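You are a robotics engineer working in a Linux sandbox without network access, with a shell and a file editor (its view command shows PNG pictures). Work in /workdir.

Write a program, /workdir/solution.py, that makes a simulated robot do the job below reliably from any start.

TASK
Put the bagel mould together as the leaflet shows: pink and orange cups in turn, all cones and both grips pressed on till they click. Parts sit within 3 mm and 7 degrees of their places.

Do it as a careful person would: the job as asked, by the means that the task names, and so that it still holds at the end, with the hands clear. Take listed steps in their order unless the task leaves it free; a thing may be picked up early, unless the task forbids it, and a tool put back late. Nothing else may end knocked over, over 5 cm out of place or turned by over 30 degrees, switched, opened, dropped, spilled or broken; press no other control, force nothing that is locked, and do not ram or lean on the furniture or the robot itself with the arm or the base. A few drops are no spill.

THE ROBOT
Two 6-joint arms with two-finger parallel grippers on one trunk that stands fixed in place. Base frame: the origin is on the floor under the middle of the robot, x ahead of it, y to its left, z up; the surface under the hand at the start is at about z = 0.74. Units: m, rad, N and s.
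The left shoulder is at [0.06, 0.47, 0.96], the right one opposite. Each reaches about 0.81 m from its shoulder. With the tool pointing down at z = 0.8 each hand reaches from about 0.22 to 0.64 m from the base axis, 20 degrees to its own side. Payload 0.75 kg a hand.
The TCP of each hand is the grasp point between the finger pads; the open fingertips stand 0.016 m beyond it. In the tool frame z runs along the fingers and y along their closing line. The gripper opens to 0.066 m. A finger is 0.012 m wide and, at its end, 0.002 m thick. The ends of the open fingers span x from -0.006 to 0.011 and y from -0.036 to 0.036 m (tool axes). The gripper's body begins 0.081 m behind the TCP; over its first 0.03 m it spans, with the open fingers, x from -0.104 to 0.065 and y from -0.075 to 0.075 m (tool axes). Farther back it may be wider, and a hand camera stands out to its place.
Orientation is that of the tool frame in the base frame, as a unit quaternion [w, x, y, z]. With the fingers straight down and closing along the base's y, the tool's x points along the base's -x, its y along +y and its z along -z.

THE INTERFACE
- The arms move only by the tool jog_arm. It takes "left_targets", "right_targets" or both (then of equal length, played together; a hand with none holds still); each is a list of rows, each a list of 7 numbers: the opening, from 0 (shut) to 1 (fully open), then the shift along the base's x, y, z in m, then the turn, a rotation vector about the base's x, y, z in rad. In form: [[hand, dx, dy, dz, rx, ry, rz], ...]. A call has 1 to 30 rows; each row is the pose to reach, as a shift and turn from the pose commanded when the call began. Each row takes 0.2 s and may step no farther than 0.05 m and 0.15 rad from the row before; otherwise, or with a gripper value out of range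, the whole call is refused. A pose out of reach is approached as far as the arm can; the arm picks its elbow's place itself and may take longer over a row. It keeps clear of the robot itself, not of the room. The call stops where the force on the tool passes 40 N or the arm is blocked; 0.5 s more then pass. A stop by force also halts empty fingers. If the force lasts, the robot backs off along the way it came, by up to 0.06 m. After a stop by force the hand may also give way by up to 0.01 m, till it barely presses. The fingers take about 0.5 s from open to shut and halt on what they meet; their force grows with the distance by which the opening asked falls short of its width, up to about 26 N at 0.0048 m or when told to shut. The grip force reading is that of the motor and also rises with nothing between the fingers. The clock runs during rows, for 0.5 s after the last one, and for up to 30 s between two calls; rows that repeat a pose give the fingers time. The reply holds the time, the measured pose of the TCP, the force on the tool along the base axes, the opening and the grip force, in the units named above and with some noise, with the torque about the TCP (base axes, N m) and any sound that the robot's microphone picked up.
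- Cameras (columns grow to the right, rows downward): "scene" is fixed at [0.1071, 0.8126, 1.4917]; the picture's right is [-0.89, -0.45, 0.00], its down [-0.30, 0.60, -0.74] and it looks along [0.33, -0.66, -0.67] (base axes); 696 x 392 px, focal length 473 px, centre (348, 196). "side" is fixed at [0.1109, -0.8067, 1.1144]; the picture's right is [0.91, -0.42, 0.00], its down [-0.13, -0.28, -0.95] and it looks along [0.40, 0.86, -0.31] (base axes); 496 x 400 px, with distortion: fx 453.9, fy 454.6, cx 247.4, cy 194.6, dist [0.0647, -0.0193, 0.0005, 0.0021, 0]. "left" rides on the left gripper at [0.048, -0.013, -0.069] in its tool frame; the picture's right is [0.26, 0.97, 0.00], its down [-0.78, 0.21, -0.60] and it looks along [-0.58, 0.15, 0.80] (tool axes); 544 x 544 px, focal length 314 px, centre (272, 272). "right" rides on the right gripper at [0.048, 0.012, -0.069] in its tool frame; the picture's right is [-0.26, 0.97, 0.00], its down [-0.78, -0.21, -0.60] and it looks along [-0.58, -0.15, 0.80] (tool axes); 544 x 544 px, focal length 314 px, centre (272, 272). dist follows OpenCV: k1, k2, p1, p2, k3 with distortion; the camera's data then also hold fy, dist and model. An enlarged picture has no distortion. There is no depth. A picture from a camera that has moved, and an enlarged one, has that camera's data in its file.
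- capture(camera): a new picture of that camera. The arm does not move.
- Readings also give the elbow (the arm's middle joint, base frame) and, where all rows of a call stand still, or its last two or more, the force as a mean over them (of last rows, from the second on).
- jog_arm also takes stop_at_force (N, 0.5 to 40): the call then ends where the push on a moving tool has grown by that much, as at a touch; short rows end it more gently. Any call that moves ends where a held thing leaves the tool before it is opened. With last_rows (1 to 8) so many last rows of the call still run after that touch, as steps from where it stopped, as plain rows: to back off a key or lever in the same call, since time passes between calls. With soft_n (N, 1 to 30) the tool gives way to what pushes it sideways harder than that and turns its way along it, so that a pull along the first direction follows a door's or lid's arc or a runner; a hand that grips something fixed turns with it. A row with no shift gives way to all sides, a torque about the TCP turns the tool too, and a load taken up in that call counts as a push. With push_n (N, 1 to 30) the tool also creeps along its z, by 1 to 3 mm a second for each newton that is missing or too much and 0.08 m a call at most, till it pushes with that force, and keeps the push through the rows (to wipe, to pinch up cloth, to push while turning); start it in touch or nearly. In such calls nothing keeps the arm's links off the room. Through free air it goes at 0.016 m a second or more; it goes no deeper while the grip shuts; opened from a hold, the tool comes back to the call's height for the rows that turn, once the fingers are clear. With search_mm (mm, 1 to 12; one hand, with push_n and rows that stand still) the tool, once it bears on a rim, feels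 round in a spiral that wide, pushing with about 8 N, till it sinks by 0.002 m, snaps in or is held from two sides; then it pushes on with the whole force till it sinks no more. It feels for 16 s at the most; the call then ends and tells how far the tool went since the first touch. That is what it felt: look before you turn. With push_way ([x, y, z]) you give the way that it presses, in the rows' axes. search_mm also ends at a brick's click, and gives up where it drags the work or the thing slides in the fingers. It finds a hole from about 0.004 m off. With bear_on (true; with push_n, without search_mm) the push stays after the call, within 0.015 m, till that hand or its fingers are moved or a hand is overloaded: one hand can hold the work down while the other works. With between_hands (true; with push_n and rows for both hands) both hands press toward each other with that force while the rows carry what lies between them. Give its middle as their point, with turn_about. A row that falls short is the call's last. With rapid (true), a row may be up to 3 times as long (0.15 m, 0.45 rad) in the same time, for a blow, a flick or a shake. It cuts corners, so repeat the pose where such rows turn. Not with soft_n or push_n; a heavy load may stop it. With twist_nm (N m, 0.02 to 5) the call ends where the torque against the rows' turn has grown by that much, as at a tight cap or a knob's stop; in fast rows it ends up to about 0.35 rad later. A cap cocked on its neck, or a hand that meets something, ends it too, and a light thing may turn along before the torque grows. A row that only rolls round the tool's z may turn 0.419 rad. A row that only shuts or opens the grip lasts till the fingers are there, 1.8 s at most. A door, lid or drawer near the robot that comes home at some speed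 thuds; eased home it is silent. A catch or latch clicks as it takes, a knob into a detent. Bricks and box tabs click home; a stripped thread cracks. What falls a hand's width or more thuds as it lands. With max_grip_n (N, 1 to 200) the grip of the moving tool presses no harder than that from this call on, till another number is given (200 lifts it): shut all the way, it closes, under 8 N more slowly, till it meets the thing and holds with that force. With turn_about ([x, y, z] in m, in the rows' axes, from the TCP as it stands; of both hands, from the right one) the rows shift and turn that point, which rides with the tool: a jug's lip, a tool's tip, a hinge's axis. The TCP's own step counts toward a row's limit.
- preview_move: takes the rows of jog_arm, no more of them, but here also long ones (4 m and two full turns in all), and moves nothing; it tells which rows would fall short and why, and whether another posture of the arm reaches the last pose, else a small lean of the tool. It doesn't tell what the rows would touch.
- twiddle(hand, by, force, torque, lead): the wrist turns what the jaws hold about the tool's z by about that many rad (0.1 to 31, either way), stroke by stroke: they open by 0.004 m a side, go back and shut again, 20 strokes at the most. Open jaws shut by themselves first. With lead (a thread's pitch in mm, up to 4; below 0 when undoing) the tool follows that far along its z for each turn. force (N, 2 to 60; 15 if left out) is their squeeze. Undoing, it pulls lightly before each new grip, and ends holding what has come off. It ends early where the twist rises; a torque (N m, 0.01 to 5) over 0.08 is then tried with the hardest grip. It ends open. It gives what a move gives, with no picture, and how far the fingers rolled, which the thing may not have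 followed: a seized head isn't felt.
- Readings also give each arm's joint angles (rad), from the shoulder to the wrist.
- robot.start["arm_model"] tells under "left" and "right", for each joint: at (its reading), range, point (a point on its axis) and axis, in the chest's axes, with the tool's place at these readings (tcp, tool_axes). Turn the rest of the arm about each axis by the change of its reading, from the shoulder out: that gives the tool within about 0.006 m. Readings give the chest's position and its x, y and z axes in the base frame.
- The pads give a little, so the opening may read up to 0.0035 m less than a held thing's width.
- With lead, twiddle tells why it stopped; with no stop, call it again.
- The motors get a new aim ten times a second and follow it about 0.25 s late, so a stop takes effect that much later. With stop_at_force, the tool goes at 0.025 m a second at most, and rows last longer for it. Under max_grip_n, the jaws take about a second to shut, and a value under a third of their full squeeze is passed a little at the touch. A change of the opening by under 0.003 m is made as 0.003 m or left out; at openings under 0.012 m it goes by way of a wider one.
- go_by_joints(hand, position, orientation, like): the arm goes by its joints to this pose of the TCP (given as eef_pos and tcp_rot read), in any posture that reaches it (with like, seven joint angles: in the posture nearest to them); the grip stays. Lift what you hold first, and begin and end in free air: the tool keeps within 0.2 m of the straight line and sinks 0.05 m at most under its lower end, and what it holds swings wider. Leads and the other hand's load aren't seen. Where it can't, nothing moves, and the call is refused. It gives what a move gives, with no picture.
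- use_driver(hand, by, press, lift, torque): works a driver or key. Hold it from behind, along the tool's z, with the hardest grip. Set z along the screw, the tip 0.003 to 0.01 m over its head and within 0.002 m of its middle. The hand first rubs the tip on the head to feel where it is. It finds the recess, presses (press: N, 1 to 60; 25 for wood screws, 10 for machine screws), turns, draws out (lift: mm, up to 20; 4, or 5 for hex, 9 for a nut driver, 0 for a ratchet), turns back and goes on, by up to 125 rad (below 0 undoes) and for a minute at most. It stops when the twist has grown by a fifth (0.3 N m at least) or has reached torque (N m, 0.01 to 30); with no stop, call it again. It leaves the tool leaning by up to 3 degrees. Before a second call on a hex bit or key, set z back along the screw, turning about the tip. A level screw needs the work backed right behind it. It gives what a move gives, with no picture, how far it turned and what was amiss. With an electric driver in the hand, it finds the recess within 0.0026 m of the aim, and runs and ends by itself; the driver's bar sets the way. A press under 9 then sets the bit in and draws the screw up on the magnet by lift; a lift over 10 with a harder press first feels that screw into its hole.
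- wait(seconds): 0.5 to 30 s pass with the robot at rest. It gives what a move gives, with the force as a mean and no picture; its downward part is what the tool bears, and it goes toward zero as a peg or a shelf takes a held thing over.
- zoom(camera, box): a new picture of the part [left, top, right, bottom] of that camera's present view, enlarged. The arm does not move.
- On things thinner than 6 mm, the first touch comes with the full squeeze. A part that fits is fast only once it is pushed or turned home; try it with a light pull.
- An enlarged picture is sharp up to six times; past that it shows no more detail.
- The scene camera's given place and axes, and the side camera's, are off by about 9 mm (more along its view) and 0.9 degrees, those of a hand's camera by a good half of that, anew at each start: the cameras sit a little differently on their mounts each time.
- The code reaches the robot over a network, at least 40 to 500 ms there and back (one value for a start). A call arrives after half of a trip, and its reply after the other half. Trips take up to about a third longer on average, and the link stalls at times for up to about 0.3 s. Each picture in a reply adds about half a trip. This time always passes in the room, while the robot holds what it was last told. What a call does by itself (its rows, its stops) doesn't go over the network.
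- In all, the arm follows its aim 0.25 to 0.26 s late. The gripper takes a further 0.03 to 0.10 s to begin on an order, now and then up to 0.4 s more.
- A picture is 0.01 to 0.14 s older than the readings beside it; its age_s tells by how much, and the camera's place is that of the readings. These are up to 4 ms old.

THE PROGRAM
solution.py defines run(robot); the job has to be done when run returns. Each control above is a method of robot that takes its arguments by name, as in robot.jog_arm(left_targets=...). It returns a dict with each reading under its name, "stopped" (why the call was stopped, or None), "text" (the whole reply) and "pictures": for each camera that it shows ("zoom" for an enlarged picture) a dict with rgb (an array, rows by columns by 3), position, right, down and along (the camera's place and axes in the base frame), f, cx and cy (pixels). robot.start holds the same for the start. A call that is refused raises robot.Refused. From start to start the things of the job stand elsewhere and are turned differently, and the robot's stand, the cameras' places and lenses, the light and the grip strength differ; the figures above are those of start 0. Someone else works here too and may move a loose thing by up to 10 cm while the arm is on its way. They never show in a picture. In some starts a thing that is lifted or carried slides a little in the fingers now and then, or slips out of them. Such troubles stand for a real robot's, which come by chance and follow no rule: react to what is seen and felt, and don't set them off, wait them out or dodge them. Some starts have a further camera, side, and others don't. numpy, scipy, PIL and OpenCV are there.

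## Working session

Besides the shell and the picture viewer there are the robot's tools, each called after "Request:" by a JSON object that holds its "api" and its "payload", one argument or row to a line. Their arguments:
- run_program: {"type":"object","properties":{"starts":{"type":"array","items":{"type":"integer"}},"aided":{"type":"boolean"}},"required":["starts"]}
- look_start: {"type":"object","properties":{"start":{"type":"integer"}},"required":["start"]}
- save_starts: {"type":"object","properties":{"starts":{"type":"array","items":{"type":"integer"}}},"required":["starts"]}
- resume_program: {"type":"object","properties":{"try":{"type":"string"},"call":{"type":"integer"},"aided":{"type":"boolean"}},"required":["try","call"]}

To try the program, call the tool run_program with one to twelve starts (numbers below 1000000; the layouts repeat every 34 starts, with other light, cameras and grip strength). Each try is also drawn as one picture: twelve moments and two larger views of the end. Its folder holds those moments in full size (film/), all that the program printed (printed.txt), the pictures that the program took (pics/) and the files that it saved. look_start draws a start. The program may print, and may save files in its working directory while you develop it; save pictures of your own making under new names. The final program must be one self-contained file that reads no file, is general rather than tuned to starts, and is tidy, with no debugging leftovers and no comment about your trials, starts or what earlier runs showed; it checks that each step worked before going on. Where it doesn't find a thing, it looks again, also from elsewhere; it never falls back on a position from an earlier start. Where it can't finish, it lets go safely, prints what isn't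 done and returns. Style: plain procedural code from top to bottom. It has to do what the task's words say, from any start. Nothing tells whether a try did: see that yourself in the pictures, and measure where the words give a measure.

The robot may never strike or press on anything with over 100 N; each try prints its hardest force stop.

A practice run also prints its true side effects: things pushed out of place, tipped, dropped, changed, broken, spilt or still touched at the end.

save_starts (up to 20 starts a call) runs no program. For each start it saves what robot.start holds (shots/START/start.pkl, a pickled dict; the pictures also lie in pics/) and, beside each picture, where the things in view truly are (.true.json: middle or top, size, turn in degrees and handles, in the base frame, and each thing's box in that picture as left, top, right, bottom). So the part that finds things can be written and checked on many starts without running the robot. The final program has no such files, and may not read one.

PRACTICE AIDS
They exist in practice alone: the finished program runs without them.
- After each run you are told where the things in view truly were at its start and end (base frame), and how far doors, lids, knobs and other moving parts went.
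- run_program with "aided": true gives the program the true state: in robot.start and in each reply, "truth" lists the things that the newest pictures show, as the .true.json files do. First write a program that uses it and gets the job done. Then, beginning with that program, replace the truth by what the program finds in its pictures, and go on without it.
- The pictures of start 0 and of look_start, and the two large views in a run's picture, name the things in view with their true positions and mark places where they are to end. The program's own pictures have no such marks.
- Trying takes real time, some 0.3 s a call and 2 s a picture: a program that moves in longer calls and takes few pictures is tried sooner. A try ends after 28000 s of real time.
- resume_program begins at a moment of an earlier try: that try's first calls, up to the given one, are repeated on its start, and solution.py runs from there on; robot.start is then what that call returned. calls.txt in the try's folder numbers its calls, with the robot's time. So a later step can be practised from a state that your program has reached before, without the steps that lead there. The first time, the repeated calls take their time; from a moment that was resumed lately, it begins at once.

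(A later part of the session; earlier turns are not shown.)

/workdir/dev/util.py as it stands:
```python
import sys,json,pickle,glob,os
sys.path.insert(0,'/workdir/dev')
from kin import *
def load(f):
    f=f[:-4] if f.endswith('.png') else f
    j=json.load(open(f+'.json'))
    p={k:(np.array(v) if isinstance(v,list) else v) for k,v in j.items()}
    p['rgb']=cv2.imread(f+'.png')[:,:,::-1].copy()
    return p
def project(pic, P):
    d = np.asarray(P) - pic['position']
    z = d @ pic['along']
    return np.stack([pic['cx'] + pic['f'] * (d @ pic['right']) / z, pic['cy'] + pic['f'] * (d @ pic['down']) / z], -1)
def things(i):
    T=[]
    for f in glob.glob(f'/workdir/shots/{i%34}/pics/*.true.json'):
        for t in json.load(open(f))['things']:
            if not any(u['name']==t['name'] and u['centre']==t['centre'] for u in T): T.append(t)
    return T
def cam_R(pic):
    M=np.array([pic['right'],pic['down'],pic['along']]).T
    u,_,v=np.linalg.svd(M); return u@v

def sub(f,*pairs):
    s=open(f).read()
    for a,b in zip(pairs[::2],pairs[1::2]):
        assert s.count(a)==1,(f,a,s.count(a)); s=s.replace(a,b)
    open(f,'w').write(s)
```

```bash
cd /workdir; grep -n -E "PLAN|NO WAY|SEARCH|DRAG|NOT SEEN|CHANGED|calibration" runs/016_start64/notes.txt | cut -c1-200 | head -60; cat dev/p1_arm.py
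```

```text
1:23/64s calibration [1.2 1.5]
2:43/116s calibration [1.4 2.9 0.7 0.7 1.1 0.9 0.6 0.7 0.4 0.7] 8 [462.3 4.4 756.0]
3:43/116s SEARCH [462.3 4.4 756.0]
4:55/158s PLAN grip right [738.0 -320.2] (0.02, 0.62, 0.44) 4.45 stand [520.0 -420.0]
5:59/172s NOT SEEN
6:59/172s PLAN pink left [418.6 375.4] (0.058, 0.72, 0.0) 0.92 mount [521.8 -67.0]
26:84/215s PLAN pink left [613.1 321.1] (0.058, 0.25, 0.0) 0.04 mount [480.6 41.8]
46:105/245s PLAN pink left [303.8 212.1] (0.058, 0.25, 0.0) 0.06 mount [368.9 1.6]
65:127/276s PLAN orange left [436.7 221.2] (0.058, 0.62, 0.0) 0.34 mount [555.6 8.2]
83:148/305s PLAN orange left [301.6 309.0] (0.058, 0.45, 0.0) 0.16 mount [445.3 -32.8]
92:160/326s SEARCH [478.6 206.3 740.0]
93:163/333s PLAN orange left [392.2 212.7] (0.058, 0.45, 0.0) 0.15 mount [444.4 -32.6]
111:185/366s PLAN orange left [706.2 287.5] (0.058, 0.62, 0.0) 0.35 mount [402.6 76.9]
135:212/406s PLAN cone right [528.7 -182.1] (0.0135, -0.78, 0.0) 2.39 stand [300.0 120.0]
144:229/437s PLAN cone left [300.0 120.0] (0.0135, 0.62, 0.0) 0.38 mount [554.9 8.5]
213:293/523s PLAN cone right [413.7 -221.8] (0.0135, 0.7, 0.0) 1.20 stand [500.0 -220.0]
222:310/556s PLAN cone right [500.0 -220.0] (0.0135, 0.25, 0.0) 0.09 mount [519.1 -63.9]
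247:335/590s DRAG left [0.0 -60.0 0.0 0.0 0.0 0.0] 0.00 2.82
268:355/634s PLAN cone right [338.7 -269.4] (0.0135, 0.6, 0.0) 2.53 stand [580.0 -360.0]
277:371/664s PLAN cone right [580.0 -360.0] (0.0135, 0.25, 0.0) 0.15 mount [476.0 -8.0]
303:396/700s PLAN cone right [308.3 -404.6] (0.0135, 0.7, 0.0) 1.09 stand [420.0 -200.0]
315:413/731s PLAN cone right [420.0 -200.0] (0.0135, 0.25, 0.0) 0.09 mount [444.6 -84.8]
336:435/760s PLAN cone right [307.8 -190.3] (0.0135, 0.25, 0.0) 3.33 lay [380.0 -180.0]
345:451/788s PLAN cone right [381.2 -178.8] (0.0135, 0.6, 0.0) 1.39 stand [340.0 -140.0]
358:470/820s PLAN cone right [340.0 -140.0] (0.0135, 0.25, 0.0) 0.09 mount [397.6 24.1]
380:493/851s PLAN cone right [625.0 -290.7] (0.0135, 0.5, 0.0) 3.57 lay [380.0 -180.0]
390:512/895s PLAN cone right [379.5 -180.2] (0.0135, 0.7, 0.0) 1.10 stand [400.0 -180.0]
400:530/927s PLAN cone right [400.0 -180.0] (0.0135, 0.25, 0.0) 0.10 mount [367.8 -51.9]
428:558/965s PLAN grip right [406.6 -294.1] (0.02, 0.62, 0.0) 1.28 mount [597.8 -98.2]
450:583/1000s NO WAY grip 1
451:583/1000s SEARCH [795.8 -373.9 745.2]
452:585/1004s NO WAY grip 1
453:585/1004s SEARCH [795.1 -374.2 746.0]
454:587/1007s NO WAY grip 1
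455:587/1007s SEARCH [795.2 -374.1 746.0]
456:589/1009s NO WAY grip 1
457:589/1009s SEARCH [795.1 -373.8 745.9]
"""Puts the bagel mould together as the leaflet shows: pink cups, orange cups, cones, grips.

Both arms are first calibrated with their own cameras against the fingers and the mould's frame.
Every part is then measured close up before it is taken, and again in the fingers before it is set.
"""
import cv2
import numpy as np
from scipy import ndimage
from scipy.spatial.transform import Rotation

TABLE = 0.74
UP = np.array([0.0, 0.0, 1.0])
SIDE = {"left": -1.0, "right": 1.0}
OTHER = {"left": "right", "right": "left"}

# The arm: link lengths, the joint ranges that are used, and each joint's dead band and stiffness.
UPPER_ARM, ELBOW_OFFSET, FOREARM, HAND = 0.30594, 0.1974, 0.300, 0.1998
JOINT_LOW = np.array([-1.2, -1.0, 0.60, -2.5, 0.25, -2.93])
JOINT_HIGH = np.array([1.9, 1.195, 2.70, 2.5, 2.0, 2.93])
DEAD_BAND = np.array([0.003, 0.020, 0.005, 0.002, 0.003, 0.002])
STIFFNESS = np.array([200.0, 290.0, 315.0, 60.0, 90.0, 30.0])

# The hand, in its tool frame: the middle of the fingertips and the camera's nominal mount.
FULL_GAP = 0.066
TIP = np.array([0.0027, 0.0, 0.0168])
MOUNT_PLACE = {hand: np.array([0.0477, 0.0126 * s, -0.070]) for hand, s in SIDE.items()}
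MOUNT_AXES = {hand: Rotation.from_matrix([[-0.256 * s, -0.7757, -0.5769],
                                          [0.9667, -0.2051 * s, -0.1532 * s],
                                          [0.0, -0.5969, 0.8023]]).as_matrix() for hand, s in SIDE.items()}

link = {}
arms = {}
world = {}


# ---------------------------------------------------------------- geometry

def length(v):
    return np.linalg.norm(v, axis=-1)


def wrap(angle):
    return (angle + np.pi) % (2 * np.pi) - np.pi


def turn(vector):
    return cv2.Rodrigues(np.array(vector, float))[0]


def turn_of(matrix):
    return Rotation.from_matrix(matrix).as_rotvec()


def about_z(angle):
    c, s = np.cos(angle), np.sin(angle)
    return np.array([[c, -s, 0.0], [s, c, 0.0], [0.0, 0.0, 1.0]])


def about_y(angle):
    c, s = np.cos(angle), np.sin(angle)
    return np.array([[c, 0.0, s], [0.0, 1.0, 0.0], [-s, 0.0, c]])


def bearing(v):
    return np.arctan2(v[1], v[0])


def tool_axes(heading, lean):
    """Closing line level, camera side toward heading; with lean > 0 the fingers point that way too."""
    return about_z(heading + np.pi) @ about_y(np.pi + lean)


def solve(misses, start, guess, spread, softness, rounds=3):
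    """Robust least squares; guess and spread are what is known beforehand."""
    x, spread = np.array(start, float), np.array(spread, float)
    for _ in range(rounds):
        miss = misses(x)
        slope = np.array([misses(x + step) - miss for step in np.diag(1e-4 * spread)]) / 1e-4
        weighted = slope / (1 + (miss / softness) ** 2)
        x -= spread * np.linalg.solve(weighted @ slope.T + np.eye(len(x)), weighted @ miss + (x - guess) / spread)
    return x


# ---------------------------------------------------------------- kinematics

def shoulder(hand):
    return np.array([0.06, -0.47 * SIDE[hand], 0.96])


def forward(hand, q):
    s = SIDE[hand]
    waist = about_z(s * q[0])
    fore = waist @ about_y(q[1] + q[2])
    axes = fore @ about_z(s * q[3]) @ about_y(q[4]) @ about_z(s * q[5])
    elbow = shoulder(hand) + UPPER_ARM * waist @ about_y(q[1] + ELBOW_OFFSET)[:, 2]
    return elbow + FOREARM * fore[:, 2] + HAND * axes[:, 2], axes


def inverse(hand, place, axes):
    """Joint angles with the elbow up and the wrist bent down, or None out of reach."""
    s = SIDE[hand]
    wrist = place - HAND * axes[:, 2] - shoulder(hand)
    reach = np.sqrt(wrist @ wrist)
    if not 0.1 < reach < UPPER_ARM + FOREARM:
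        return None
    bend = np.arccos((reach ** 2 - UPPER_ARM ** 2 - FOREARM ** 2) / (2 * UPPER_ARM * FOREARM))
    lift = np.arccos(wrist[2] / reach) - np.arctan2(FOREARM * np.sin(bend), UPPER_ARM + FOREARM * np.cos(bend))
    rest = (about_z(bearing(wrist)) @ about_y(lift + bend)).T @ axes
    return np.array([s * bearing(wrist), lift - ELBOW_OFFSET, bend + ELBOW_OFFSET, s * bearing(rest[:, 2]),
                     np.arccos(max(-1.0, min(1.0, rest[2, 2]))), s * np.arctan2(rest[2, 1], -rest[2, 0])])


def pose_miss(pose, goal):
    return np.r_[goal[0] - pose[0], turn_of(goal[1] @ pose[1].T)]


def jacobian(hand, q):
    pose = forward(hand, q)
    return np.array([pose_miss(pose, forward(hand, q + step)) for step in 1e-5 * np.eye(6)]).T / 1e-5


def tool_pose(hand, q=None):
    """Where the tool truly is at these readings, by the calibration."""
    arm = arms[hand]
    place, axes = forward(hand, (arm["q"] if q is None else q) + arm["offsets"])
    return place + arm["base"], axes


def joints_for(hand, place, axes, slack=0.0):
    """The readings at which the tool truly has this pose, or None outside the joint ranges."""
    arm = arms[hand]
    q = inverse(hand, place - arm["base"], axes)
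    if q is None:
        return None
    q = q - arm["offsets"]
    return q if (q > JOINT_LOW - slack).all() and (q < JOINT_HIGH + slack).all() else None


# ---------------------------------------------------------------- moving

def take_readings(reply):
    for hand, arm in arms.items():
        arm["q"] = np.delete(np.array(reply[hand + "_joint angles"], float), 2)
        arm["gap"] = reply[hand + "_finger_gap"]


def jog(hand, rows, **options):
    """Sends rows with the present opening. False if they were refused, stopped or out of reach."""
    arm, robot = arms[hand], link["robot"]
    rows = [[min(1.0, arm["opening"] / FULL_GAP)] + [float(v) for v in row] for row in rows]
    try:
        reply = robot.jog_arm(**{hand + "_targets": rows}, **options)
    except robot.Refused:
        return False
    take_readings(reply)
    arm["sounds"] += " " + (reply.get("heard") or "")
    return not reply["stopped"] and "out of reach" not in reply["text"]


def set_gap(hand, gap, **options):
    """Opens or shuts the fingers, and gives them time to get there."""
    arms[hand]["opening"] = float(gap)
    jog(hand, [np.zeros(6)], **options)
    jog(hand, [np.zeros(6)])


def commanded(hand, aim):
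    """The pose to command so that the joints, sagging under the arm's weight, pull toward aim."""
    upper, fore = UPPER_ARM * np.sin(aim[1] + ELBOW_OFFSET), FOREARM * np.sin(aim[1] + aim[2])
    return forward(hand, aim - np.array([0.0, 0.061 * upper + 0.036 * fore, 0.033 * fore, 0.0, 0.0, 0.0]))


def steps(hand, start, end, pace=1.0):
    """Aims on the straight line in joint space, each a row's length from the last."""
    poses = [commanded(hand, aim) for aim in np.linspace(start, end, 7)]
    moves = np.array([pose_miss(a, b) for a, b in zip(poses, poses[1:])])
    rows = 6 * max(length(moves[:, :3]).max() / 0.044, length(moves[:, 3:]).max() / 0.125)
    return list(np.linspace(start, end, int(rows / pace) + 2)[1:])


def play(hand, aims):
    """Sends aims as rows. False if the arm was stopped."""
    arm = arms[hand]
    for batch in np.array_split(aims, len(aims) // 23 + 1):
        origin = commanded(hand, arm["aim"])
        if not jog(hand, [pose_miss(origin, commanded(hand, aim)) for aim in batch]):
            arm["aim"] = arm["q"]
            return False
        arm["aim"] = batch[-1]
    return True


def drive(hand, waypoints, pace=1.0):
    """Follows straight lines in joint space, leading each joint by its dead band. False if it was stopped."""
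    arm = arms[hand]
    here, aims = arm["q"], [arm["aim"]]
    for goal in waypoints:
        lead = np.clip((goal - here) / 0.003, -1, 1) * DEAD_BAND
        lead[1] = np.sign(goal[1] - here[1]) * DEAD_BAND[1] if abs(goal[1] - here[1]) > 3e-4 else 0.0
        if len(aims) == 1 and abs(here + lead - aims[0]).max() > 0.01:
            aims += steps(hand, aims[-1], here + lead)
        aims += steps(hand, aims[-1], goal + lead, pace)
        before, here = here, goal
    if abs(aims[-1] - aims[-2]).max() > 0.03:
        aims.insert(-1, 0.2 * aims[-2] + 0.8 * aims[-1])
    if not play(hand, aims[1:] + aims[-1:]):
        return False
    moved = (arm["q"] - before) * np.sign(lead) > 0.002
    arm["aim"] = arm["q"] + np.where(moved, lead, np.clip(arm["aim"] - arm["q"], -DEAD_BAND, DEAD_BAND))
    return True


def settle(hand, pose, within, point=TIP, way=UP):
    """Brings a point of the tool onto the line that runs this way through its goal, sparing the stiff shoulder."""
    arm = arms[hand]
    weight = np.array([1.0, 1.0, 0.2, 0.03, 0.03, 0.03])

    def miss_at(q):
        place, axes = tool_pose(hand, q)
        miss = pose_miss((place + axes @ point, axes), (pose[0] + pose[1] @ point, pose[1]))
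        miss[:2] -= way[:2] * miss[2] / way[2]
        return miss * weight

    for _ in range(4):
        miss = miss_at(arm["q"])
        note("settle", miss / weight * 1000)
        if length(miss[:3]) < within and length(miss[3:]) < 0.001:
            break
        rows = np.array([miss - miss_at(arm["q"] + step) for step in 1e-5 * np.eye(6)]).T / 1e-5
        damping = np.array([0.02, 0.03, 0.05, 0.02, 0.02, 0.01])
        for _ in range(2):
            step = np.linalg.solve(rows.T @ rows + np.diag(damping ** 2), rows.T @ miss)
            damping[1] = 30.0 if -0.008 < step[1] < 0.001 else damping[1]
        if not drive(hand, [arm["q"] + 0.85 * step]):
            return False
    return length(miss_at(arm["q"])[:3]) < 2.5 * within


def reach(hand, poses, pace=0.6):
    """Moves through nearby tool poses."""
    waypoints = [joints_for(hand, *pose, slack=0.12) for pose in poses]
    return not any(q is None for q in waypoints) and drive(hand, waypoints, pace)


def lean_on(hand, newtons):
    """Adds a push straight down, by asking each joint for its share of the torque."""
    arm = arms[hand]
    place, axes = tool_pose(hand)
    torques = jacobian(hand, arm["q"]).T @ np.r_[-newtons * UP, np.cross(axes @ TIP, -newtons * UP)]
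    return play(hand, [arm["aim"] + share * torques / STIFFNESS for share in (0.5, 1.0, 1.0)])
```

```bash
cd /workdir; cat dev/p3_find.py; cat dev/replay.py dev/lab.py; cat dev/feas2.py
```

```text
# ---------------------------------------------------------------- finding things

def largest_patch(mask, radius):
    _, labels, stats, _ = cv2.connectedComponentsWithStats(cv2.morphologyEx(mask.astype(np.uint8), cv2.MORPH_OPEN, disc(radius)))
    return (labels == 1 + stats[1:, cv2.CC_STAT_AREA].argmax()).astype(np.uint8) if len(stats) > 1 else labels.astype(np.uint8)


def map_room(views):
    """Maps the table's top, and the leaflet as a steep slope that begins at its foot."""
    bare, bright = np.zeros((2,) + GRID.shape[:2])
    for view in views:
        light = over_table(view, "frame")
        green = greenness(cv2.blur(view["rgb"].astype(np.float32), (5, 5))) > 0.5 * greenness(table_colour(view))
        bare += from_above(view, np.where(green & (abs(light) < 0.6), 1.0, -0.5), TABLE, 12)
        white = (light > 0.6) & (feature(view, "red") < 0.067) & (things_mask(view, [world["frame"]], 8) == 0)
        bright += from_above(view, np.where(white, 1.0, -0.5), TABLE, 12)
    top = largest_patch(bare > 0, 0.012)
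    world["table"] = cv2.fillConvexPoly(top, cv2.convexHull(cv2.findNonZero(top)), 1)
    leaflet = largest_patch((bright > 0) & (GRID[..., 0] > 0.55) & (world["table"] > 0), 0.012)
    depth = np.cumsum(np.maximum.accumulate(leaflet, axis=1), axis=1) * CELL
    world["room"] = np.maximum(cv2.dilate((TABLE + np.minimum(3.0 * depth, 0.3)).astype(np.float32), disc(0.012)), ROBOT_STAND)


def placed_parts():
    return [seat["part"] for seat in world["seats"] if seat["part"] is not None]


def part_mask(view, shape):
    red = feature(view, "red") > 0.067
    if shape == "cone":
        others = things_mask(view, [world["frame"]] + placed_parts(), 5) | cv2.dilate(red.astype(np.uint8), np.ones((5, 5)))
        return (over_table(view, shape) > 0.6) & (others == 0)
    return red if shape == "cup" else feature(view, "teal") > 0.17


def blobs(view, mask, shape):
    """The middle and the bearing of each patch on the table that is about as large as such a part."""
    shrink, least, most = {"cup": (0.014, 4e-4, 4e-3), "cone": (0.002, 1e-4, 1.2e-3), "grip": (0.004, 3e-4, 2.5e-3)}[shape]
    plan = (from_above(view, mask, TABLE + 0.012, 2) > 0.5).astype(np.uint8)
    plan = cv2.erode(cv2.morphologyEx(plan, cv2.MORPH_CLOSE, disc(shrink / 3)), disc(shrink))
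    _, labels, stats, _ = cv2.connectedComponentsWithStats(plan)
    for label in np.flatnonzero((stats[:, cv2.CC_STAT_AREA] * CELL ** 2 > least) & (stats[:, cv2.CC_STAT_AREA] * CELL ** 2 < most)):
        points = GRID[labels == label]
        spot = points.mean(0)
        if height_under(world["table"], spot + lathe((0.012, 0.0))).all() and height_under(world["room"], spot) < TABLE + 0.05:
            yield spot, bearing(np.linalg.eigh(np.cov(points[:, :2].T))[1][:, 1])


def spans_for(view, pose, slack):
    """Search widths in pixels, from this many metres down to the finest."""
    return np.round(np.geomspace(np.clip(slack * view["f"] / pose[0][2], 3, 30), 2, 5))


def fit_part(view, shape, pose, spread, slack, hidden, axes=np.eye(3), pieces=None, start=None):
    """Fits a part's outline near a pose; spread tells how far it may be off, along and about the axes."""
    camera, pivot = camera_pose(view), MIDDLE[shape] * pose[1][:, 2]

    def moved(x):
        turned = turn(axes @ x[3:])
        return pose[0] + axes @ x[:3] + pivot - turned @ pivot, turned @ pose[1]

    layer = feature(view, shape), hidden, lambda seen: silhouette(view, seen, pieces or SOLIDS[shape])
    fit = fit_outline(view, [layer], lambda x: seen_from(camera, moved(x)), spread, spans_for(view, seen_from(camera, pose), slack), start)
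    return dict(fit, pose=moved(fit["x"]))


def on_frame(point, margin):
    x, y, _ = abs((point - world["frame"]["pose"][0]) @ world["frame"]["pose"][1]) - margin
    return any(x < piece[:, 0].max() and y < piece[:, 1].max() for piece in SOLIDS["frame"])


def fit_askew(view, shape, spot, yaw):
    """Fits a part that may lie at any height and tilt on the frame."""
    hidden, pixel = things_mask(view, placed_parts() + in_hand(view), 2), base_pixels(view, spot + (TABLE + 0.012) * UP)
    poses = [resting(shape, on_level(view, pixel, level + MIDDLE[shape])[0], about_z(yaw), level) for level in TABLE + np.array([0.004, 0.016, 0.028])]
    fits = [fit_part(view, shape, pose, [0.006, 0.006, 0.005, 0.15, 0.15, 0.2], 0.008, hidden) for pose in poses]
    note("askew", shape, *[v for fit in fits for v in (fit["pose"][0] * 1000, fit["x"][3:] * 1000, fit["share"], fit["sight"])])
    return max(fits, key=lambda fit: fit["share"])


def find_parts(view, shape, mask):
    """The loose parts of one shape in this picture: at rest on the table, or askew on the frame."""
    hidden, found = things_mask(view, in_hand(view)), []
    for spot, yaw in blobs(view, mask, shape):
        if any(length(spot[:2] - middle(part)[:2]) < 0.025 for part in placed_parts()):
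            continue
        attitudes = [about_z(yaw)] + ([about_z(yaw) @ LYING, about_z(yaw + np.pi) @ LYING] if shape == "cone" else [])
        fits = [fit_part(view, shape, resting(shape, spot, axes), [0.006, 0.006, 0.002, 1e-4, 1e-4, 0.3], 0.005, hidden)
                for axes in attitudes]
        fit = max(fits, key=lambda fit: fit["share"])
        if shape != "cone" and on_frame(spot, 0.025) and (fit["share"] < 0.85 or on_frame(spot, 0.0)):
            fit = max([fit, fit_askew(view, shape, spot, yaw)], key=lambda fit: fit["share"])
        if fit["share"] > 0.5 and fit["sight"] > 0.55:
            part = {"kind": shape, "pose": fit["pose"], "view": view["number"],
                    "merit": fit["share"] * fit["sight"] - 0.6 * length(spot + TABLE * UP - camera_pose(view)[0])}
            if shape == "cup":
                _, g, b = np.median(sample(view["rgb"], base_pixels(view, lathe((0.02, 0.02)) + fit["pose"][0])[None])[0], axis=0)
                part["kind"] = "pink" if b > 0.85 * g else "orange"
            found.append(part)
    return found


def forget(part):
    world["parts"] = [other for other in world["parts"] if other is not part]


def note_parts(view, wanted=None):
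    """Brings the list of loose parts up to date with a picture; the wanted one always takes the new pose."""
    hidden = things_mask(view, [world["frame"]] + placed_parts() + in_hand(view), 10).astype(np.float32)
    for shape in MIDDLE:
        mask = part_mask(view, shape) & (things_mask(view, in_hand(view), 8) == 0)
        for part in [part for part in world["parts"] if SHAPE[part["kind"]] == shape]:
            spots = base_pixels(view, middle(part) + lathe((0.003, 0.0), (0.008, 0.0)))
            if not sample(hidden, spots, 1.0).any() and not sample(mask.astype(np.float32), spots).any():
                forget(part)
        for new in find_parts(view, shape, mask):
            old = next((part for part in world["parts"] if SHAPE[part["kind"]] == shape
                        and length(middle(part)[:2] - middle(new)[:2]) < (0.02 if shape == "cone" else 0.03)), None)
            if old is None:
                world["parts"].append(dict(new, failures=[]))
            elif old is wanted or new["merit"] > old["merit"]:
                old.update(new)


def seat_pose(seat):
    return carried(world["frame"]["pose"], (seat["place"], seat["axes"]))


def shift_frame(pose):
    """Notes a new pose of the frame; what sits in it goes along."""
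    for part in placed_parts():
        part["pose"] = carried(pose, seen_from(world["frame"]["pose"], part["pose"]))
    world["frame"]["pose"] = pose


def note_frame(view):
    """Finds the frame anew in a picture from above. False if it does not show."""
    old = world["frame"]["pose"]
    sighted = sight_frame(view, old, 0.25) or spot_frame(view, 0.25)
    if sighted is None:
        return False
    place, axes = level_pose(carried(camera_pose(view), sighted))
    shift_frame((place, axes if axes[:, 0] @ old[1][:, 0] > 0 else axes @ about_z(np.pi)))
    return True


def in_hand(view):
    """The held part, as a list of none or one."""
    arm = arms[view["hand"]]
    return [] if arm["held"] is None else [dict(arm["held"], pose=carried(tool_pose(view["hand"], view["q"]), arm["hold"]))]


def track_frame(view, pivot):
    """Refits the frame's pose close up, as it shows around the pivot. False if it is not there."""
    camera, (place, axes) = camera_pose(view), level_pose(world["frame"]["pose"])

    def moved(x):
        return pivot + x[:3] + turn(x[3:]) @ (place - pivot), turn(x[3:]) @ axes

    lines = frame_lines(seen_from(camera, (place, axes)))
    lines = lines[length(lines[:, 0] @ axes.T + place - pivot) < 0.16]
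    layers = [(feature(view, "frame"), things_mask(view, world["parts"] + placed_parts() + in_hand(view), 6), lambda _: lines)]
    cups = [seat["part"] for seat in world["seats"] if seat["part"] is not None and SHAPE[seat["kind"]] == "cup"]
    near = [piece + seat["place"] for seat in world["seats"] for piece in CUP_TOP
            if any(seat["part"] is cup for cup in cups) and length(seat_pose(seat)[0] - pivot) < 0.14]
    if near:
        others = [part for part in world["parts"] + placed_parts() + in_hand(view) if not any(part is cup for cup in cups)]
        rims = silhouette(view, seen_from(camera, (place, axes)), near, 36)
        layers.append((feature(view, "cup"), things_mask(view, others, 6), lambda _: rims))
    fit = fit_outline(view, layers, lambda x: seen_from(camera, moved(x)), [0.005, 0.005, 0.002, 0.005, 0.005, 0.03], (18, 11, 6, 4, 3, 2))
    note("frame", fit["x"] * 1000, fit["share"], fit["count"])
    if fit["share"] < 0.45 or fit["count"] < 12:
        return False
    shift_frame(moved(fit["x"]))
    return True


def track_hold(view):
    """Refits how the held part sits in the fingers. False if it does not show there."""
    arm, tool, part = arms[view["hand"]], tool_pose(view["hand"], view["q"]), in_hand(view)[0]
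    squash = max(0.0, 1 - (view["gap"] + 0.0007) / arm["grasp"]["style"]["width"]) * (part["kind"] != "cone")
    shape, hidden, across = SHAPE[part["kind"]], finger_mask(view, 3), arm["hold"][1][1]
    pieces = [piece - squash * np.outer(piece @ across, across) for piece in SOLIDS[shape]]
    fit = fit_part(view, shape, part["pose"], [0.003, 0.0005, 0.002, 0.01, 0.02, 0.01], 0.005, hidden, tool[1], pieces)
    if fit["share"] < 0.8:
        tilts, swing = ((0,), [0.005, 0.01, 0.005]) if shape == "cup" else ((0, -0.3, 0.3), [0.04, 0.15, 0.08])
        slides = [(x, 0, z, 0, tilt, 0) for x in (0, -0.005, 0.005) for z in (0, 0.006) for tilt in tilts]
        slid = max((fit_part(view, shape, part["pose"], [0.005, 0.001, 0.005] + swing, 0.004, hidden, tool[1], pieces, slide)
                    for slide in slides), key=lambda fit: fit["count"] * (1 - 0.3 * abs(fit["x"][4])))
        note("slid?", slid["x"] * 1000, slid["share"], slid["count"] / (fit["count"] + 0.1))
        fit = slid if slid["share"] > fit["share"] + 0.1 and slid["count"] > fit["count"] else fit
    note("hold", fit["x"] * 1000, fit["share"], fit["sight"])
    if fit["share"] < 0.4:
        return False
    arm["hold"] = seen_from(tool, fit["pose"])
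    return True


def track_cup(view, seat):
    """Refits the cup that a cone's seat lies in. False if it is not there."""
    cup = seat["cup"]["part"]
    hidden = things_mask(view, [part for part in placed_parts() if part is not cup] + in_hand(view), 3)
    fit = fit_part(view, "cup", seat_pose(seat["cup"]), [0.003, 0.003, 0.0015, 0.005, 0.005, 1e-4], 0.005, hidden, pieces=CUP_TOP)
    note("cup", fit["x"] * 1000, fit["share"], fit["sight"])
    if fit["share"] < 0.45:
        return False
    cup["pose"] = fit["pose"]
    seat["place"] = seen_from(world["frame"]["pose"], carried(fit["pose"], (CUP_FLOOR * UP, np.eye(3))))[0]
    return True


def sits_well(view, seat):
    """Whether the picture shows the seat's part in its place; None if the seat is hidden."""
    shape, pose = SHAPE[seat["kind"]], seat_pose(seat)
    if shape == "cone":
        spots = base_pixels(view, lathe((0.003, CONE_HEIGHT - 0.004)) + pose[0])
        if sample(things_mask(view, in_hand(view)).astype(np.float32), spots, 1.0).any():
            return None
        note("sits cone", np.median(sample(feature(view, "red"), spots)) * 100, np.median(sample(over_table(view, "cone"), spots)))
        return bool(np.median(sample(feature(view, "red"), spots)) < 0.055 and np.median(sample(over_table(view, "cone"), spots)) > 0.4)
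    others = [part for part in placed_parts() if part is not seat["part"] and (shape == "cup" or part["kind"] != "cone")]
    hidden = things_mask(view, others + in_hand(view), 3)
    if (sample(hidden.astype(np.float32), base_pixels(view, solids(seat)[0] @ pose[1].T + pose[0]), 1.0) > 0).mean() > 0.5:
        return None
    fit = fit_part(view, shape, pose, [0.003, 0.003, 0.002, 0.06, 0.06, 0.06], 0.004, hidden, pieces=CUP_TOP if shape == "cup" else None)
    note("sits", shape, fit["x"] * 1000, fit["share"], fit["sight"])
    tilt = 0.055 if shape == "cup" else 0.12
    return bool(fit["share"] > 0.55 and length(fit["x"][:2]) < 0.005 and fit["x"][2] < 0.0025 and length(fit["x"][3:]) < tilt)
# replays a run offline and keeps the program's state at every picture
import sys,os,glob,pickle,copy,numpy as np,cv2
sys.path.insert(0,'/workdir/dev')
from util import load
class Done(BaseException): pass
def replay(name):
    d='/workdir/runs/'+name; cache='/tmp/rp_%s.pkl'%name
    if os.path.exists(cache): return pickle.load(open(cache,'rb'))
    src=open(d+'/solution.py').read().split('LIMIT_S=')[0]; G={}; exec(compile(src,'sol','exec'),G); G['note']=lambda *a:None
    L=pickle.load(open(d+'/log.pkl','rb')); fs=[f for f in sorted(glob.glob(d+'/pics/*.png'),key=lambda f:int(os.path.basename(f).split('_')[0])) if not os.path.basename(f).startswith('000')]
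    snaps=[]; st=dict(i=0,p=0)
    class R:
        class Refused(Exception): pass
        start=pickle.load(open(d+'/start.pkl','rb'))
        def __getattr__(s,name):
            def g(**kw):
                if st['i']>=len(L) or L[st['i']][0]!=name: raise Done
                r=dict(L[st['i']][2]); st['i']+=1
                if name in('capture','zoom'):
                    c=list(r['pictures'])[0]; r['pictures']={c:dict(r['pictures'][c],rgb=cv2.imread(fs[st['p']])[:,:,::-1].copy())}; st['p']+=1
                return r
            return g
    tv=G['take_view']
    def take_view(*a,**k):
        v=tv(*a,**k); w={k:x for k,x in G['world'].items() if k not in('table','room','reserved')}
        snaps.append(dict(call=st['i'],file=fs[st['p']-1],view={k:x for k,x in v.items() if k not in('rgb','features')},state=copy.deepcopy((G['arms'],w)),by=[sys._getframe(i).f_code.co_name for i in (1,2)])); return v
    G['take_view']=take_view
    try: G['run'](R())
    except Done: print('diverged at',st['i'],'of',len(L))
    out=dict(snaps=snaps,maps={k:G['world'].get(k) for k in('table','room','reserved')}); pickle.dump(out,open(cache,'wb')); return out
if __name__=='__main__':
    for n in sys.argv[1:]: replay(n)
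# loads the solution's parts and a run's log for offline work
import sys,os,glob,pickle,json,time
sys.path.insert(0,'/workdir/dev')
for _f in ('p1_arm','p2_see','p3_find','p4_plan','p5_job'):
    if os.path.exists(f'/workdir/dev/{_f}.py'): exec(compile(open(f'/workdir/dev/{_f}.py').read(),_f,'exec'))
from util import load,things
from mont import mont
np.set_printoptions(linewidth=200,suppress=True)
def fresh():
    world.clear()
    for h in SIDE: arms[h]=dict(offsets=np.zeros(6),base=np.zeros(3),camera=(MOUNT_PLACE[h],MOUNT_AXES[h]),mount=(MOUNT_PLACE[h],MOUNT_AXES[h]),opening=FULL_GAP,held=None,surveys=0)
def run_views(folder):
    L=pickle.load(open(f'/workdir/runs/{folder}/log.pkl','rb')); fs=[f for f in sorted(glob.glob(f'/workdir/runs/{folder}/pics/*.png'),key=lambda f:int(os.path.basename(f).split('_')[0])) if not os.path.basename(f).startswith('000')]
    out=[]
    for i,(name,kw,r) in enumerate(L):
        if name in('zoom','capture'):
            f=fs[len(out)]; v=as_view(kw['camera'],load(f)); v.update(file=f,kind=name,call=i); out.append(v)
        else: take_readings(r)
    return out
def draw(view,pose,outline,im=None,col=(0,0,255),k=1):
    im=cv2.resize(view['rgb'][:,:,::-1],None,fx=k,fy=k,interpolation=cv2.INTER_CUBIC) if im is None else im
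    L=silhouette(view,pose,outline) if isinstance(outline,list) else outline
    s,n=line_normals(view,pose,L)
    for u,m in zip((s+.5)*k-.5,n):
        if abs(u).max()<5000: cv2.line(im,tuple(np.round(u*16).astype(int)),tuple(np.round((u+2*m)*16).astype(int)),col,1,cv2.LINE_AA,4)
    return im
from replay import replay
NOTES=[]
def note(*a): NOTES.append(a)
def restore(rp,snap):
    import copy
    a,w=copy.deepcopy(snap['state']); arms.clear(); arms.update(a); world.clear(); world.update(w); world.update(rp['maps'])
    return dict(snap['view'],rgb=cv2.imread(snap['file'])[:,:,::-1].copy(),features={})
exec(open('/workdir/dev/feas.py').read().split("def seat_cost")[0].replace("room=cv2.dilate(room,disc(.012))","room=np.maximum(cv2.dilate(room,disc(.012)),ROBOT_STAND)"))
if __name__=='__main__':
  for i in map(int,sys.argv[1:]) if sys.argv[1:] else range(34):
    setup(i); f=world['frame']['pose']; t=time.time()
    for p in world['parts']: p['failures']=[]
    far=lambda p:min(length(p[:2]-shoulder(h)[:2]) for h in SIDE)
    ok=within_reach(f,.9); s='%d %s'%(i,np.round(np.r_[f[0][:2]*1000,np.degrees(bearing(f[1][:,0]))]))
    goal=f
    if not ok:
        w=plan_drag([]); s+=' DRAG '+('none' if not possible(w) else '%s %s lean %.2f w%d c%.1f'%(np.round(pose_miss(f,w['goal'])[[0,1,5]]*[1000,1000,57.3]),w['hand'],w['style']['lean'],w['style']['width']*1000,w['cost']))
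        if possible(w): goal=w['goal']
    s+=' %.1fs'%(time.time()-t); later=height_maps(mould_at(goal)); bare=height_maps([world['frame']])
    for p in world['parts']:
        c=cheapest(grasps(p,later))
        if c['cost']>2.5:
            n=cheapest(grasps(p,height_maps(all_but(p)))); b=cheapest(grasps(p,bare))
            s+=' | %s(%d,%d)r%d later %.1f now %.1f bare %.1f %s'%(p['kind'],*(middle(p)[:2]*1000),far(middle(p))*1000,c['cost'],n['cost'],b['cost'],b.get('style',{}).get('name'))
    print(s)
```

```bash
cd /workdir; python3 -c "
import pickle
s=pickle.load(open('runs/016_start64/start.pkl','rb'))
for j in s['arm_model']['right']['joints'] if 'joints' in s['arm_model']['right'] else s['arm_model']['right']: print(j)
"; cat dev/p2_see.py | head -120; cat dev/feas.py; ls runs/016_start64; tail -30 runs/016_start64/printed.txt
```

```text
at
range
point
axis
slides
tcp
tool_axes


# ---------------------------------------------------------------- shapes

def lathe(*rings):
    angles = np.linspace(0, 2 * np.pi, 40, endpoint=False)
    return np.vstack([np.c_[r * np.cos(angles), r * np.sin(angles), np.full(40, z)] for r, z in rings])


def slab(half_x, half_y, corner, *heights):
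    """A rounded rectangle at these heights."""
    return np.vstack([ring + np.sign(ring) * [half_x - corner, half_y - corner, 0.0]
                      for ring in (lathe((corner, z))[1::2] for z in heights)])


# The frame's origin is the middle of the plate's top; a part's is the middle of its underside.
PLATE = 0.016
HOLES = [np.array([0.0836 * i, 0.0418 * j, 0.0]) for i in (-1, 0, 1) for j in (-1, 1)]
HOLE_RADIUS = 0.0295
RIBS = [np.array([0.1476 * i, 0.0, 0.0]) for i in (-1, 1)]
FLANGE, CUP_HEIGHT, CUP_FLOOR, CONE_HEIGHT, GRIP_HEIGHT = 0.0138, 0.0285, 0.003, 0.035, 0.0142
SOLIDS = {
    "cup": [lathe((0.0321, FLANGE), (0.0324, FLANGE + 0.0013), (0.0321, FLANGE + 0.0026)),
            lathe((0.029, FLANGE), (0.029, CUP_HEIGHT - 0.0008), (0.0284, CUP_HEIGHT)),
            lathe((0.02, 0.0), (0.026, 0.0034), (0.0288, 0.0084), (0.0288, FLANGE))],
    "cone": [lathe((0.0102, 0.0), (0.0107, 0.0006), (0.0079, 0.007)), lathe((0.0082, 0.005), (0.0067, 0.02)),
             lathe((0.0069, 0.018), (0.0067, 0.032), (0.0054, 0.034), (0.002, CONE_HEIGHT))],
    "grip": [np.vstack([slab(0.030, 0.010, 0.0028, 0.0, 0.012), slab(0.0274, 0.0074, 0.0028, GRIP_HEIGHT)])],
    "frame": [slab(0.1336, 0.0918, 0.004, 0.0, -PLATE), slab(0.1596, 0.038, 0.004, 0.0, -0.004)]
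             + [slab(0.002, 0.022, 0.001, 0.0, 0.01) + rib for rib in RIBS],
}
CUP_TOP = SOLIDS["cup"][:2]
SHAPE = {"pink": "cup", "orange": "cup", "cone": "cone", "grip": "grip", "frame": "frame"}
KINDS = ("pink", "orange", "cone", "grip")
MIDDLE = {"cup": 0.016, "cone": 0.0155, "grip": 0.007}
LYING = about_y(np.radians(96.5))


def solids(thing):
    return SOLIDS[SHAPE[thing["kind"]]]


def middle(part):
    return part["pose"][0] + MIDDLE[SHAPE[part["kind"]]] * part["pose"][1][:, 2]


def resting(shape, spot, axes, level=TABLE):
    """The pose in which a part with these axes rests on a level, its middle over the spot."""
    lowest = min((piece @ axes[2]).min() for piece in SOLIDS[shape])
    return np.r_[spot[:2] - MIDDLE[shape] * axes[:2, 2], level - lowest], axes


def frame_lines(pose):
    """The plate's edges as a camera sees them: short lines that have the plate on their left."""
    def facing(lines):
        sight, out = -pose[0] @ pose[1] - lines.mean(1), np.cross(lines[:, 1] - lines[:, 0], UP)
        return (sight * out).sum(1) / length(out) / length(sight)

    circle = lathe((HOLE_RADIUS, 0.0))[::-1]
    holes = np.vstack([np.stack([circle, np.roll(circle, -1, axis=0)], 1) + hole for hole in HOLES])
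    holes[facing(holes) > 0, :, 2] = -0.003
    lines = [holes]
    for a, b, count, skirt in (((-0.125, -0.0918), (0.125, -0.0918), 50, True), ((0.1336, -0.085), (0.1336, -0.045), 12, True),
                               ((0.137, -0.0395), (0.154, -0.0354), 12, False), ((0.1597, -0.029), (0.1597, 0.029), 30, False),
                               ((0.154, 0.0354), (0.137, 0.0395), 12, False), ((0.1336, 0.045), (0.1336, 0.085), 12, True)):
        row = np.linspace((*a, 0.0), (*b, 0.0), count + 1)
        both = np.vstack([np.stack([row[:-1], row[1:]], 1) * sign for sign in (1, -1)])
        lines.append(both[facing(both) < 0.04] if skirt else both)
    return np.vstack(lines)


def finger_lines(gap):
    """The edges that outline both fingertips in the hand's camera."""
    lines = []
    for a, b, count in (((0.0096, 0.0125, -0.024), (0.005, 0.001, 0.0), 12), ((0.005, 0.0, 0.0), (-0.005, 0.0, 0.0), 8),
                        ((-0.005, 0.0, 0.0), (-0.0172, 0.0033, -0.036), 12)):
        row = np.linspace(a, b, count + 3)[1:-1] + TIP + [0.0, gap / 2, 0.0]
        lines += [np.stack([row[:-1], row[1:]], 1), np.stack([row[1:], row[:-1]], 1) * [1, -1, 1]]
    return np.vstack(lines)


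def finger_solids(gap):
    corners = np.array([(x, y, z) for z, xs, ys in ((0.0, (-0.005, 0.005), (0.0, 0.002)),
                                                    (-0.06, (-0.026, 0.017), (0.005, 0.031)),
                                                    (-0.085, (-0.034, 0.02), (0.007, 0.031))) for x in xs for y in ys])
    return [(corners + TIP + [0.0, gap / 2, 0.0]) * [1, s, 1] for s in (1, -1)]


# ---------------------------------------------------------------- pictures

def take_view(hand):
    return as_view(hand, link["robot"].capture(camera=hand)["pictures"][hand])


def as_view(hand, picture):
    """A picture with the joint readings at its moment, as the camera's given pose tells them."""
    arm = arms[hand]
    axes = Rotation.from_matrix(np.array([picture[k] for k in ("right", "down", "along")]).T).as_matrix() @ MOUNT_AXES[hand].T
    weight = np.repeat([4.0, 1.0], 3)
    miss = pose_miss(forward(hand, arm["q"]), (np.array(picture["position"]) - axes @ MOUNT_PLACE[hand], axes)) * weight
    rows = jacobian(hand, arm["q"]) * weight[:, None]
    q = arm["q"] + np.linalg.solve(rows.T @ rows + 0.3 * np.eye(6), rows.T @ miss)
    link["views"] = link.get("views", 0) + 1
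    return {"hand": hand, "q": q, "gap": arm["gap"], "rgb": np.array(picture["rgb"]), "f": picture["f"],
            "centre": np.array([picture["cx"], picture["cy"]]) - 0.5, "number": link["views"], "features": {}}


def camera_pose(view):
    arm = arms[view["hand"]]
    place, axes = tool_pose(view["hand"], view["q"])
    return place + axes @ arm["camera"][0], axes @ arm["camera"][1]


def seen_from(camera, pose):
    """A pose in the axes of another."""
    return (pose[0] - camera[0]) @ camera[1], camera[1].T @ pose[1]


def carried(carrier, pose):
    """The reverse of seen_from."""
exec(open('/workdir/dev/lab.py').read())
import sim,types
M=types.SimpleNamespace(**globals())
def setup(i):
    fresh(); frame,parts,leaf=sim.layout(M,i)
    for h in SIDE: arms[h].update(q=PARKED.copy(),gap=.066,base=np.array([0,0,.003]),sounds='')
    table=np.zeros(GRID.shape[:2],np.uint8); x0=min(.28,min(middle(p)[0] for p in parts)-.04)
    table[(GRID[...,0]>x0)&(GRID[...,0]<.95)&(GRID[...,1]>-.58)&(GRID[...,1]<.66)]=1
    loc=(GRID-np.r_[leaf[0][:2],0])@leaf[1]; room=np.where(abs(loc[...,1])<.21,TABLE+np.clip((loc[...,0]+.096)*3,0,.3)*(loc[...,0]<.2),TABLE).astype(np.float32)
    world.update(frame=dict(kind='frame',pose=frame),parts=parts,seats=[],table=table,room=cv2.dilate(room,disc(.012)),reserved=np.zeros_like(table),leaf=leaf)
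    lay_out_seats()
def seat_cost(seat):
    part=dict(kind=seat['kind'],pose=seat_pose(seat)); maps=height_maps(world['parts'])
    return cheapest(g for g in grasps(part,maps) if g['style']['lean']<.7)
if __name__=='__main__':
  for i in range(34):
    setup(i); f=world['frame']['pose']
    sc=[seat_cost(s) for s in world['seats']]
    far=lambda p:min(length(p[:2]-shoulder(h)[:2]) for h in SIDE)
    print(i,'frame',np.round(f[0][:2]*1000),round(np.degrees(bearing(f[1][:,0]))),'leaf x',round(world['leaf'][0][0]*1000),'seats:',' '.join('%s%d:%.1f'%(s['kind'][0],far(seat_pose(s)[0])*1000,c['cost']) for s,c in zip(world['seats'],sc) if c['cost']>1.2),
      '| parts:',' '.join('%s(%d,%d)r%d:%.1f'%(p['kind'],*(middle(p)[:2]*1000),far(middle(p))*1000,c) for p in world['parts'] for c in [cheapest(grasps(p,height_maps([p])))['cost']] if c>2.5), '' if len(world['parts'])==14 else 'N=%d'%len(world['parts']))
calls.txt
film
film.png
hang.txt
log.pkl
notes.txt
pics
printed.txt
solution.py
start.pkl
Not done: these seats are empty: grip
real 1729 in calls 1673 calls 610 cpu 53
```

```bash
cd /workdir; python3 -c "
import pickle,numpy as np
s=pickle.load(open('runs/016_start64/start.pkl','rb'))
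m=s['arm_model']['right']
print(np.array(m['range']))
"; cat dev/sim.py | head -80; cat runs/016_start64/hang.txt | head
```

```text
[[-3.05433  3.05433]
 [-1.81514  1.22173]
 [ 0.       0.     ]
 [ 0.03491  3.10669]
 [-3.05433  3.05433]
 [-1.8326   2.19911]
 [-3.05433  3.05433]]
# a kinematic stand-in with flat rendering, to run the program's logic offline
import sys,os,pickle,time,importlib.util,numpy as np,cv2
sys.path.insert(0,'/workdir/dev')
from util import things
from scipy.spatial.transform import Rotation
def module():
    spec=importlib.util.spec_from_file_location('sol','/workdir/solution.py'); m=importlib.util.module_from_spec(spec); spec.loader.exec_module(m); return m
KIND={'pink ring cup':'pink','orange ring cup':'orange','centre cone':'cone','end grip':'grip'}
COL={'pink':(200,120,175),'orange':(200,75,30),'cone':(235,230,220),'grip':(45,150,135)}
BAND=np.array([3,21,8,3.4,4,3.5])*1e-3
def sag(q):
    u,f=.306*np.sin(q[1]+.1974),.3*np.sin(q[1]+q[2]); return np.array([0,.063*u+.038*f,.031*f,0,0.001,0])
def layout(M,i):
    T=things(i); parts=[]; f=[t for t in T if t['name']=='mould frame'][0]
    frame=(np.r_[f['centre'][:2],.756],M.about_z(np.radians(f['yaw'])))
    for t in T:
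        k=KIND.get(t['name'])
        if k and not any(p['kind']==k and M.length(M.middle(p)[:2]-t['centre'][:2])<.008 for p in parts):
            R=M.about_z(np.radians(t['yaw'])+(np.pi/2 if k=='grip' else 0))@(M.LYING if k=='cone' else np.eye(3))
            parts.append(dict(kind=k,pose=M.resting(M.SHAPE[k],np.array(t['centre']),R),merit=1.,view=0))
    lf=[t for t in T if t['name']=='leaflet']; lf=lf[0] if lf else dict(centre=[max([.79,f['centre'][0]+.23]+[M.middle(p)[0]+.143 for p in parts if abs(M.middle(p)[1]-f['centre'][1]*.5)<.25]),f['centre'][1]*.5,0],yaw=-90)
    return frame,parts,(np.r_[lf['centre'][:2],.74],M.about_z(np.radians(lf['yaw'])+np.pi/2))
class Robot:
    class Refused(Exception): pass
    def __init__(s,i,M,slips=0):
        s.M=M; s.rng=np.random.default_rng(i); s.slips=slips
        s.start=pickle.load(open(f'/workdir/shots/{i%34}/start.pkl','rb')); s.r=dict(s.start); s.frame,s.parts,s.leaf=layout(M,i)
        s.q={h:np.delete(s.start[h+'_joint angles'],2) for h in M.SIDE}; s.P={h:M.forward(h,s.q[h]-sag(s.q[h])) for h in M.SIDE}
        s.off={h:s.rng.normal(size=6)*[.01,.005,.005,.03,.03,.03] for h in M.SIDE}; s.gap={h:.066 for h in M.SIDE}; s.held={h:None for h in M.SIDE}; s.n=0; s.t=0; s.sound=''; s.drag=None
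    def tool(s,h): return s.M.forward(h,s.q[h]+s.off[h])
    def reply(s,stop=None):
        s.n+=1; s.t+=.8
        for h in s.q:
            s.r[h+'_joint angles']=list(np.insert(np.round(s.q[h]/.00153)*.00153,2,0)); s.r[h+'_finger_gap']=s.gap[h]
        r=dict(s.r,pictures={},text='',heard=s.sound,time_s=s.t,stopped=stop); s.sound=''; return r
    def seats(s,k):
        M=s.M; P=[h-M.FLANGE*M.UP for h in M.HOLES] if k in('pink','orange') else [h+(M.CUP_FLOOR-M.FLANGE)*M.UP for h in M.HOLES] if k=='cone' else M.RIBS
        return [s.frame[0]+s.frame[1]@p for p in P]
    def drop(s,h):
        M=s.M; p=s.held[h][0]; s.held[h]=None; R=p['pose'][1]; near=[c for c in s.seats(p['kind']) if M.length(c[:2]-p['pose'][0][:2])<(.02 if p.get('fast') else .003)]
        if R[2,2]>.9:
            R=M.about_z(M.bearing(R[:,0]))
            if near: p['pose']=(near[0],R); p['in']=True; return
            p['pose']=M.resting(M.SHAPE[p['kind']],p['pose'][0],R)
        else: p['pose']=M.resting(M.SHAPE[p['kind']],M.middle(p),M.about_z(M.bearing(R[:,2]))@M.LYING if p['kind']=='cone' else np.eye(3))
    def fingers(s,h,want):
        M=s.M; T=s.tool(h)
        if s.held[h]:
            if want>s.gap[h]: s.drop(h); s.gap[h]=want
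            return
        if s.drag:
            if want>s.gap[h]: s.drag=None; s.gap[h]=want
            return
        tip=T[0]+T[1]@M.TIP
        if want<.02 and tip[2]<.755 and any(M.length((s.frame[0]+s.frame[1]@(a+b)/2-tip)[:2])<.012 for a in M.HOLES for b in M.HOLES if .08<M.length(a-b)<.09):
            s.drag=M.seen_from(T,s.frame); s.gap[h]=.024; return
        for p in s.parts:
            pl,ax=M.seen_from(T,p['pose'])
            if p['kind']=='cone' and p['pose'][1][2,2]<.5 or p['kind']=='grip':
                a=p['pose'][1][:,2 if p['kind']=='cone' else 0]; d=M.wrap(4*(M.bearing(T[1][:,1])-M.bearing(a)))/4
                if want<.01 and M.length(M.middle(p)-tip)<.02 and abs(d)<.55: pl,ax=M.seen_from(T,(tip+M.about_z(d)@(p['pose'][0]-tip),M.about_z(d)@p['pose'][1]))
            P=np.vstack([np.vstack([q,(q+np.roll(q,40,0))/2,(3*q+np.roll(q,40,0))/4]) for q in M.solids(p)])@ax.T+pl-M.TIP
            if p['kind']=='grip': P=np.array([(x,y,z) for x in np.linspace(-.03,.03,31) for y in np.linspace(-.01,.01,5) for z in (0,.005,.01,.014)])@ax.T+pl-M.TIP
            P=P[(abs(P[:,0])<.006)&(P[:,2]<0)&(P[:,2]>-.03)]
            if len(P) and abs(P[:,1]).max()<s.gap[h]/2+.001 and want<np.ptp(P[:,1]):
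                pl=pl-[0,(P[:,1].max()+P[:,1].min())/2,0]; s.held[h]=(p,(pl,ax)); s.gap[h]=np.ptp(P[:,1])-.001; p['in']=False; return
        s.gap[h]=want
    def jog_arm(s,left_targets=None,right_targets=None,**k):
        M=s.M
        for h,rows in (('left',left_targets),('right',right_targets)):
            if rows is None: continue
            a=np.vstack([np.zeros(7),rows]); assert 1<=len(rows)<=30
            for u,v in zip(a,a[1:]): assert M.length(u[1:4]-v[1:4])<=.05 and M.length(M.turn_of(M.turn(u[4:])@M.turn(v[4:]).T))<=.15,(u,v)
            for row in a[1:]:
                s.t+=.2; p,R=s.P[h]; p=p+row[1:4]; R=M.turn(row[4:])@R; T0=s.tool(h)
                c=M.inverse(h,p,R); c=c+sag(c); s.q[h]=np.clip(s.q[h],c-BAND,c+BAND); s.fingers(h,row[0]*.066); T=s.tool(h)
                tip=T[0]+T[1]@M.TIP
                if s.drag: s.frame=M.level_pose(M.carried(T,s.drag))
                if s.held[h]:
                    o,hold=s.held[h]; o['pose']=M.carried(T,hold)
```

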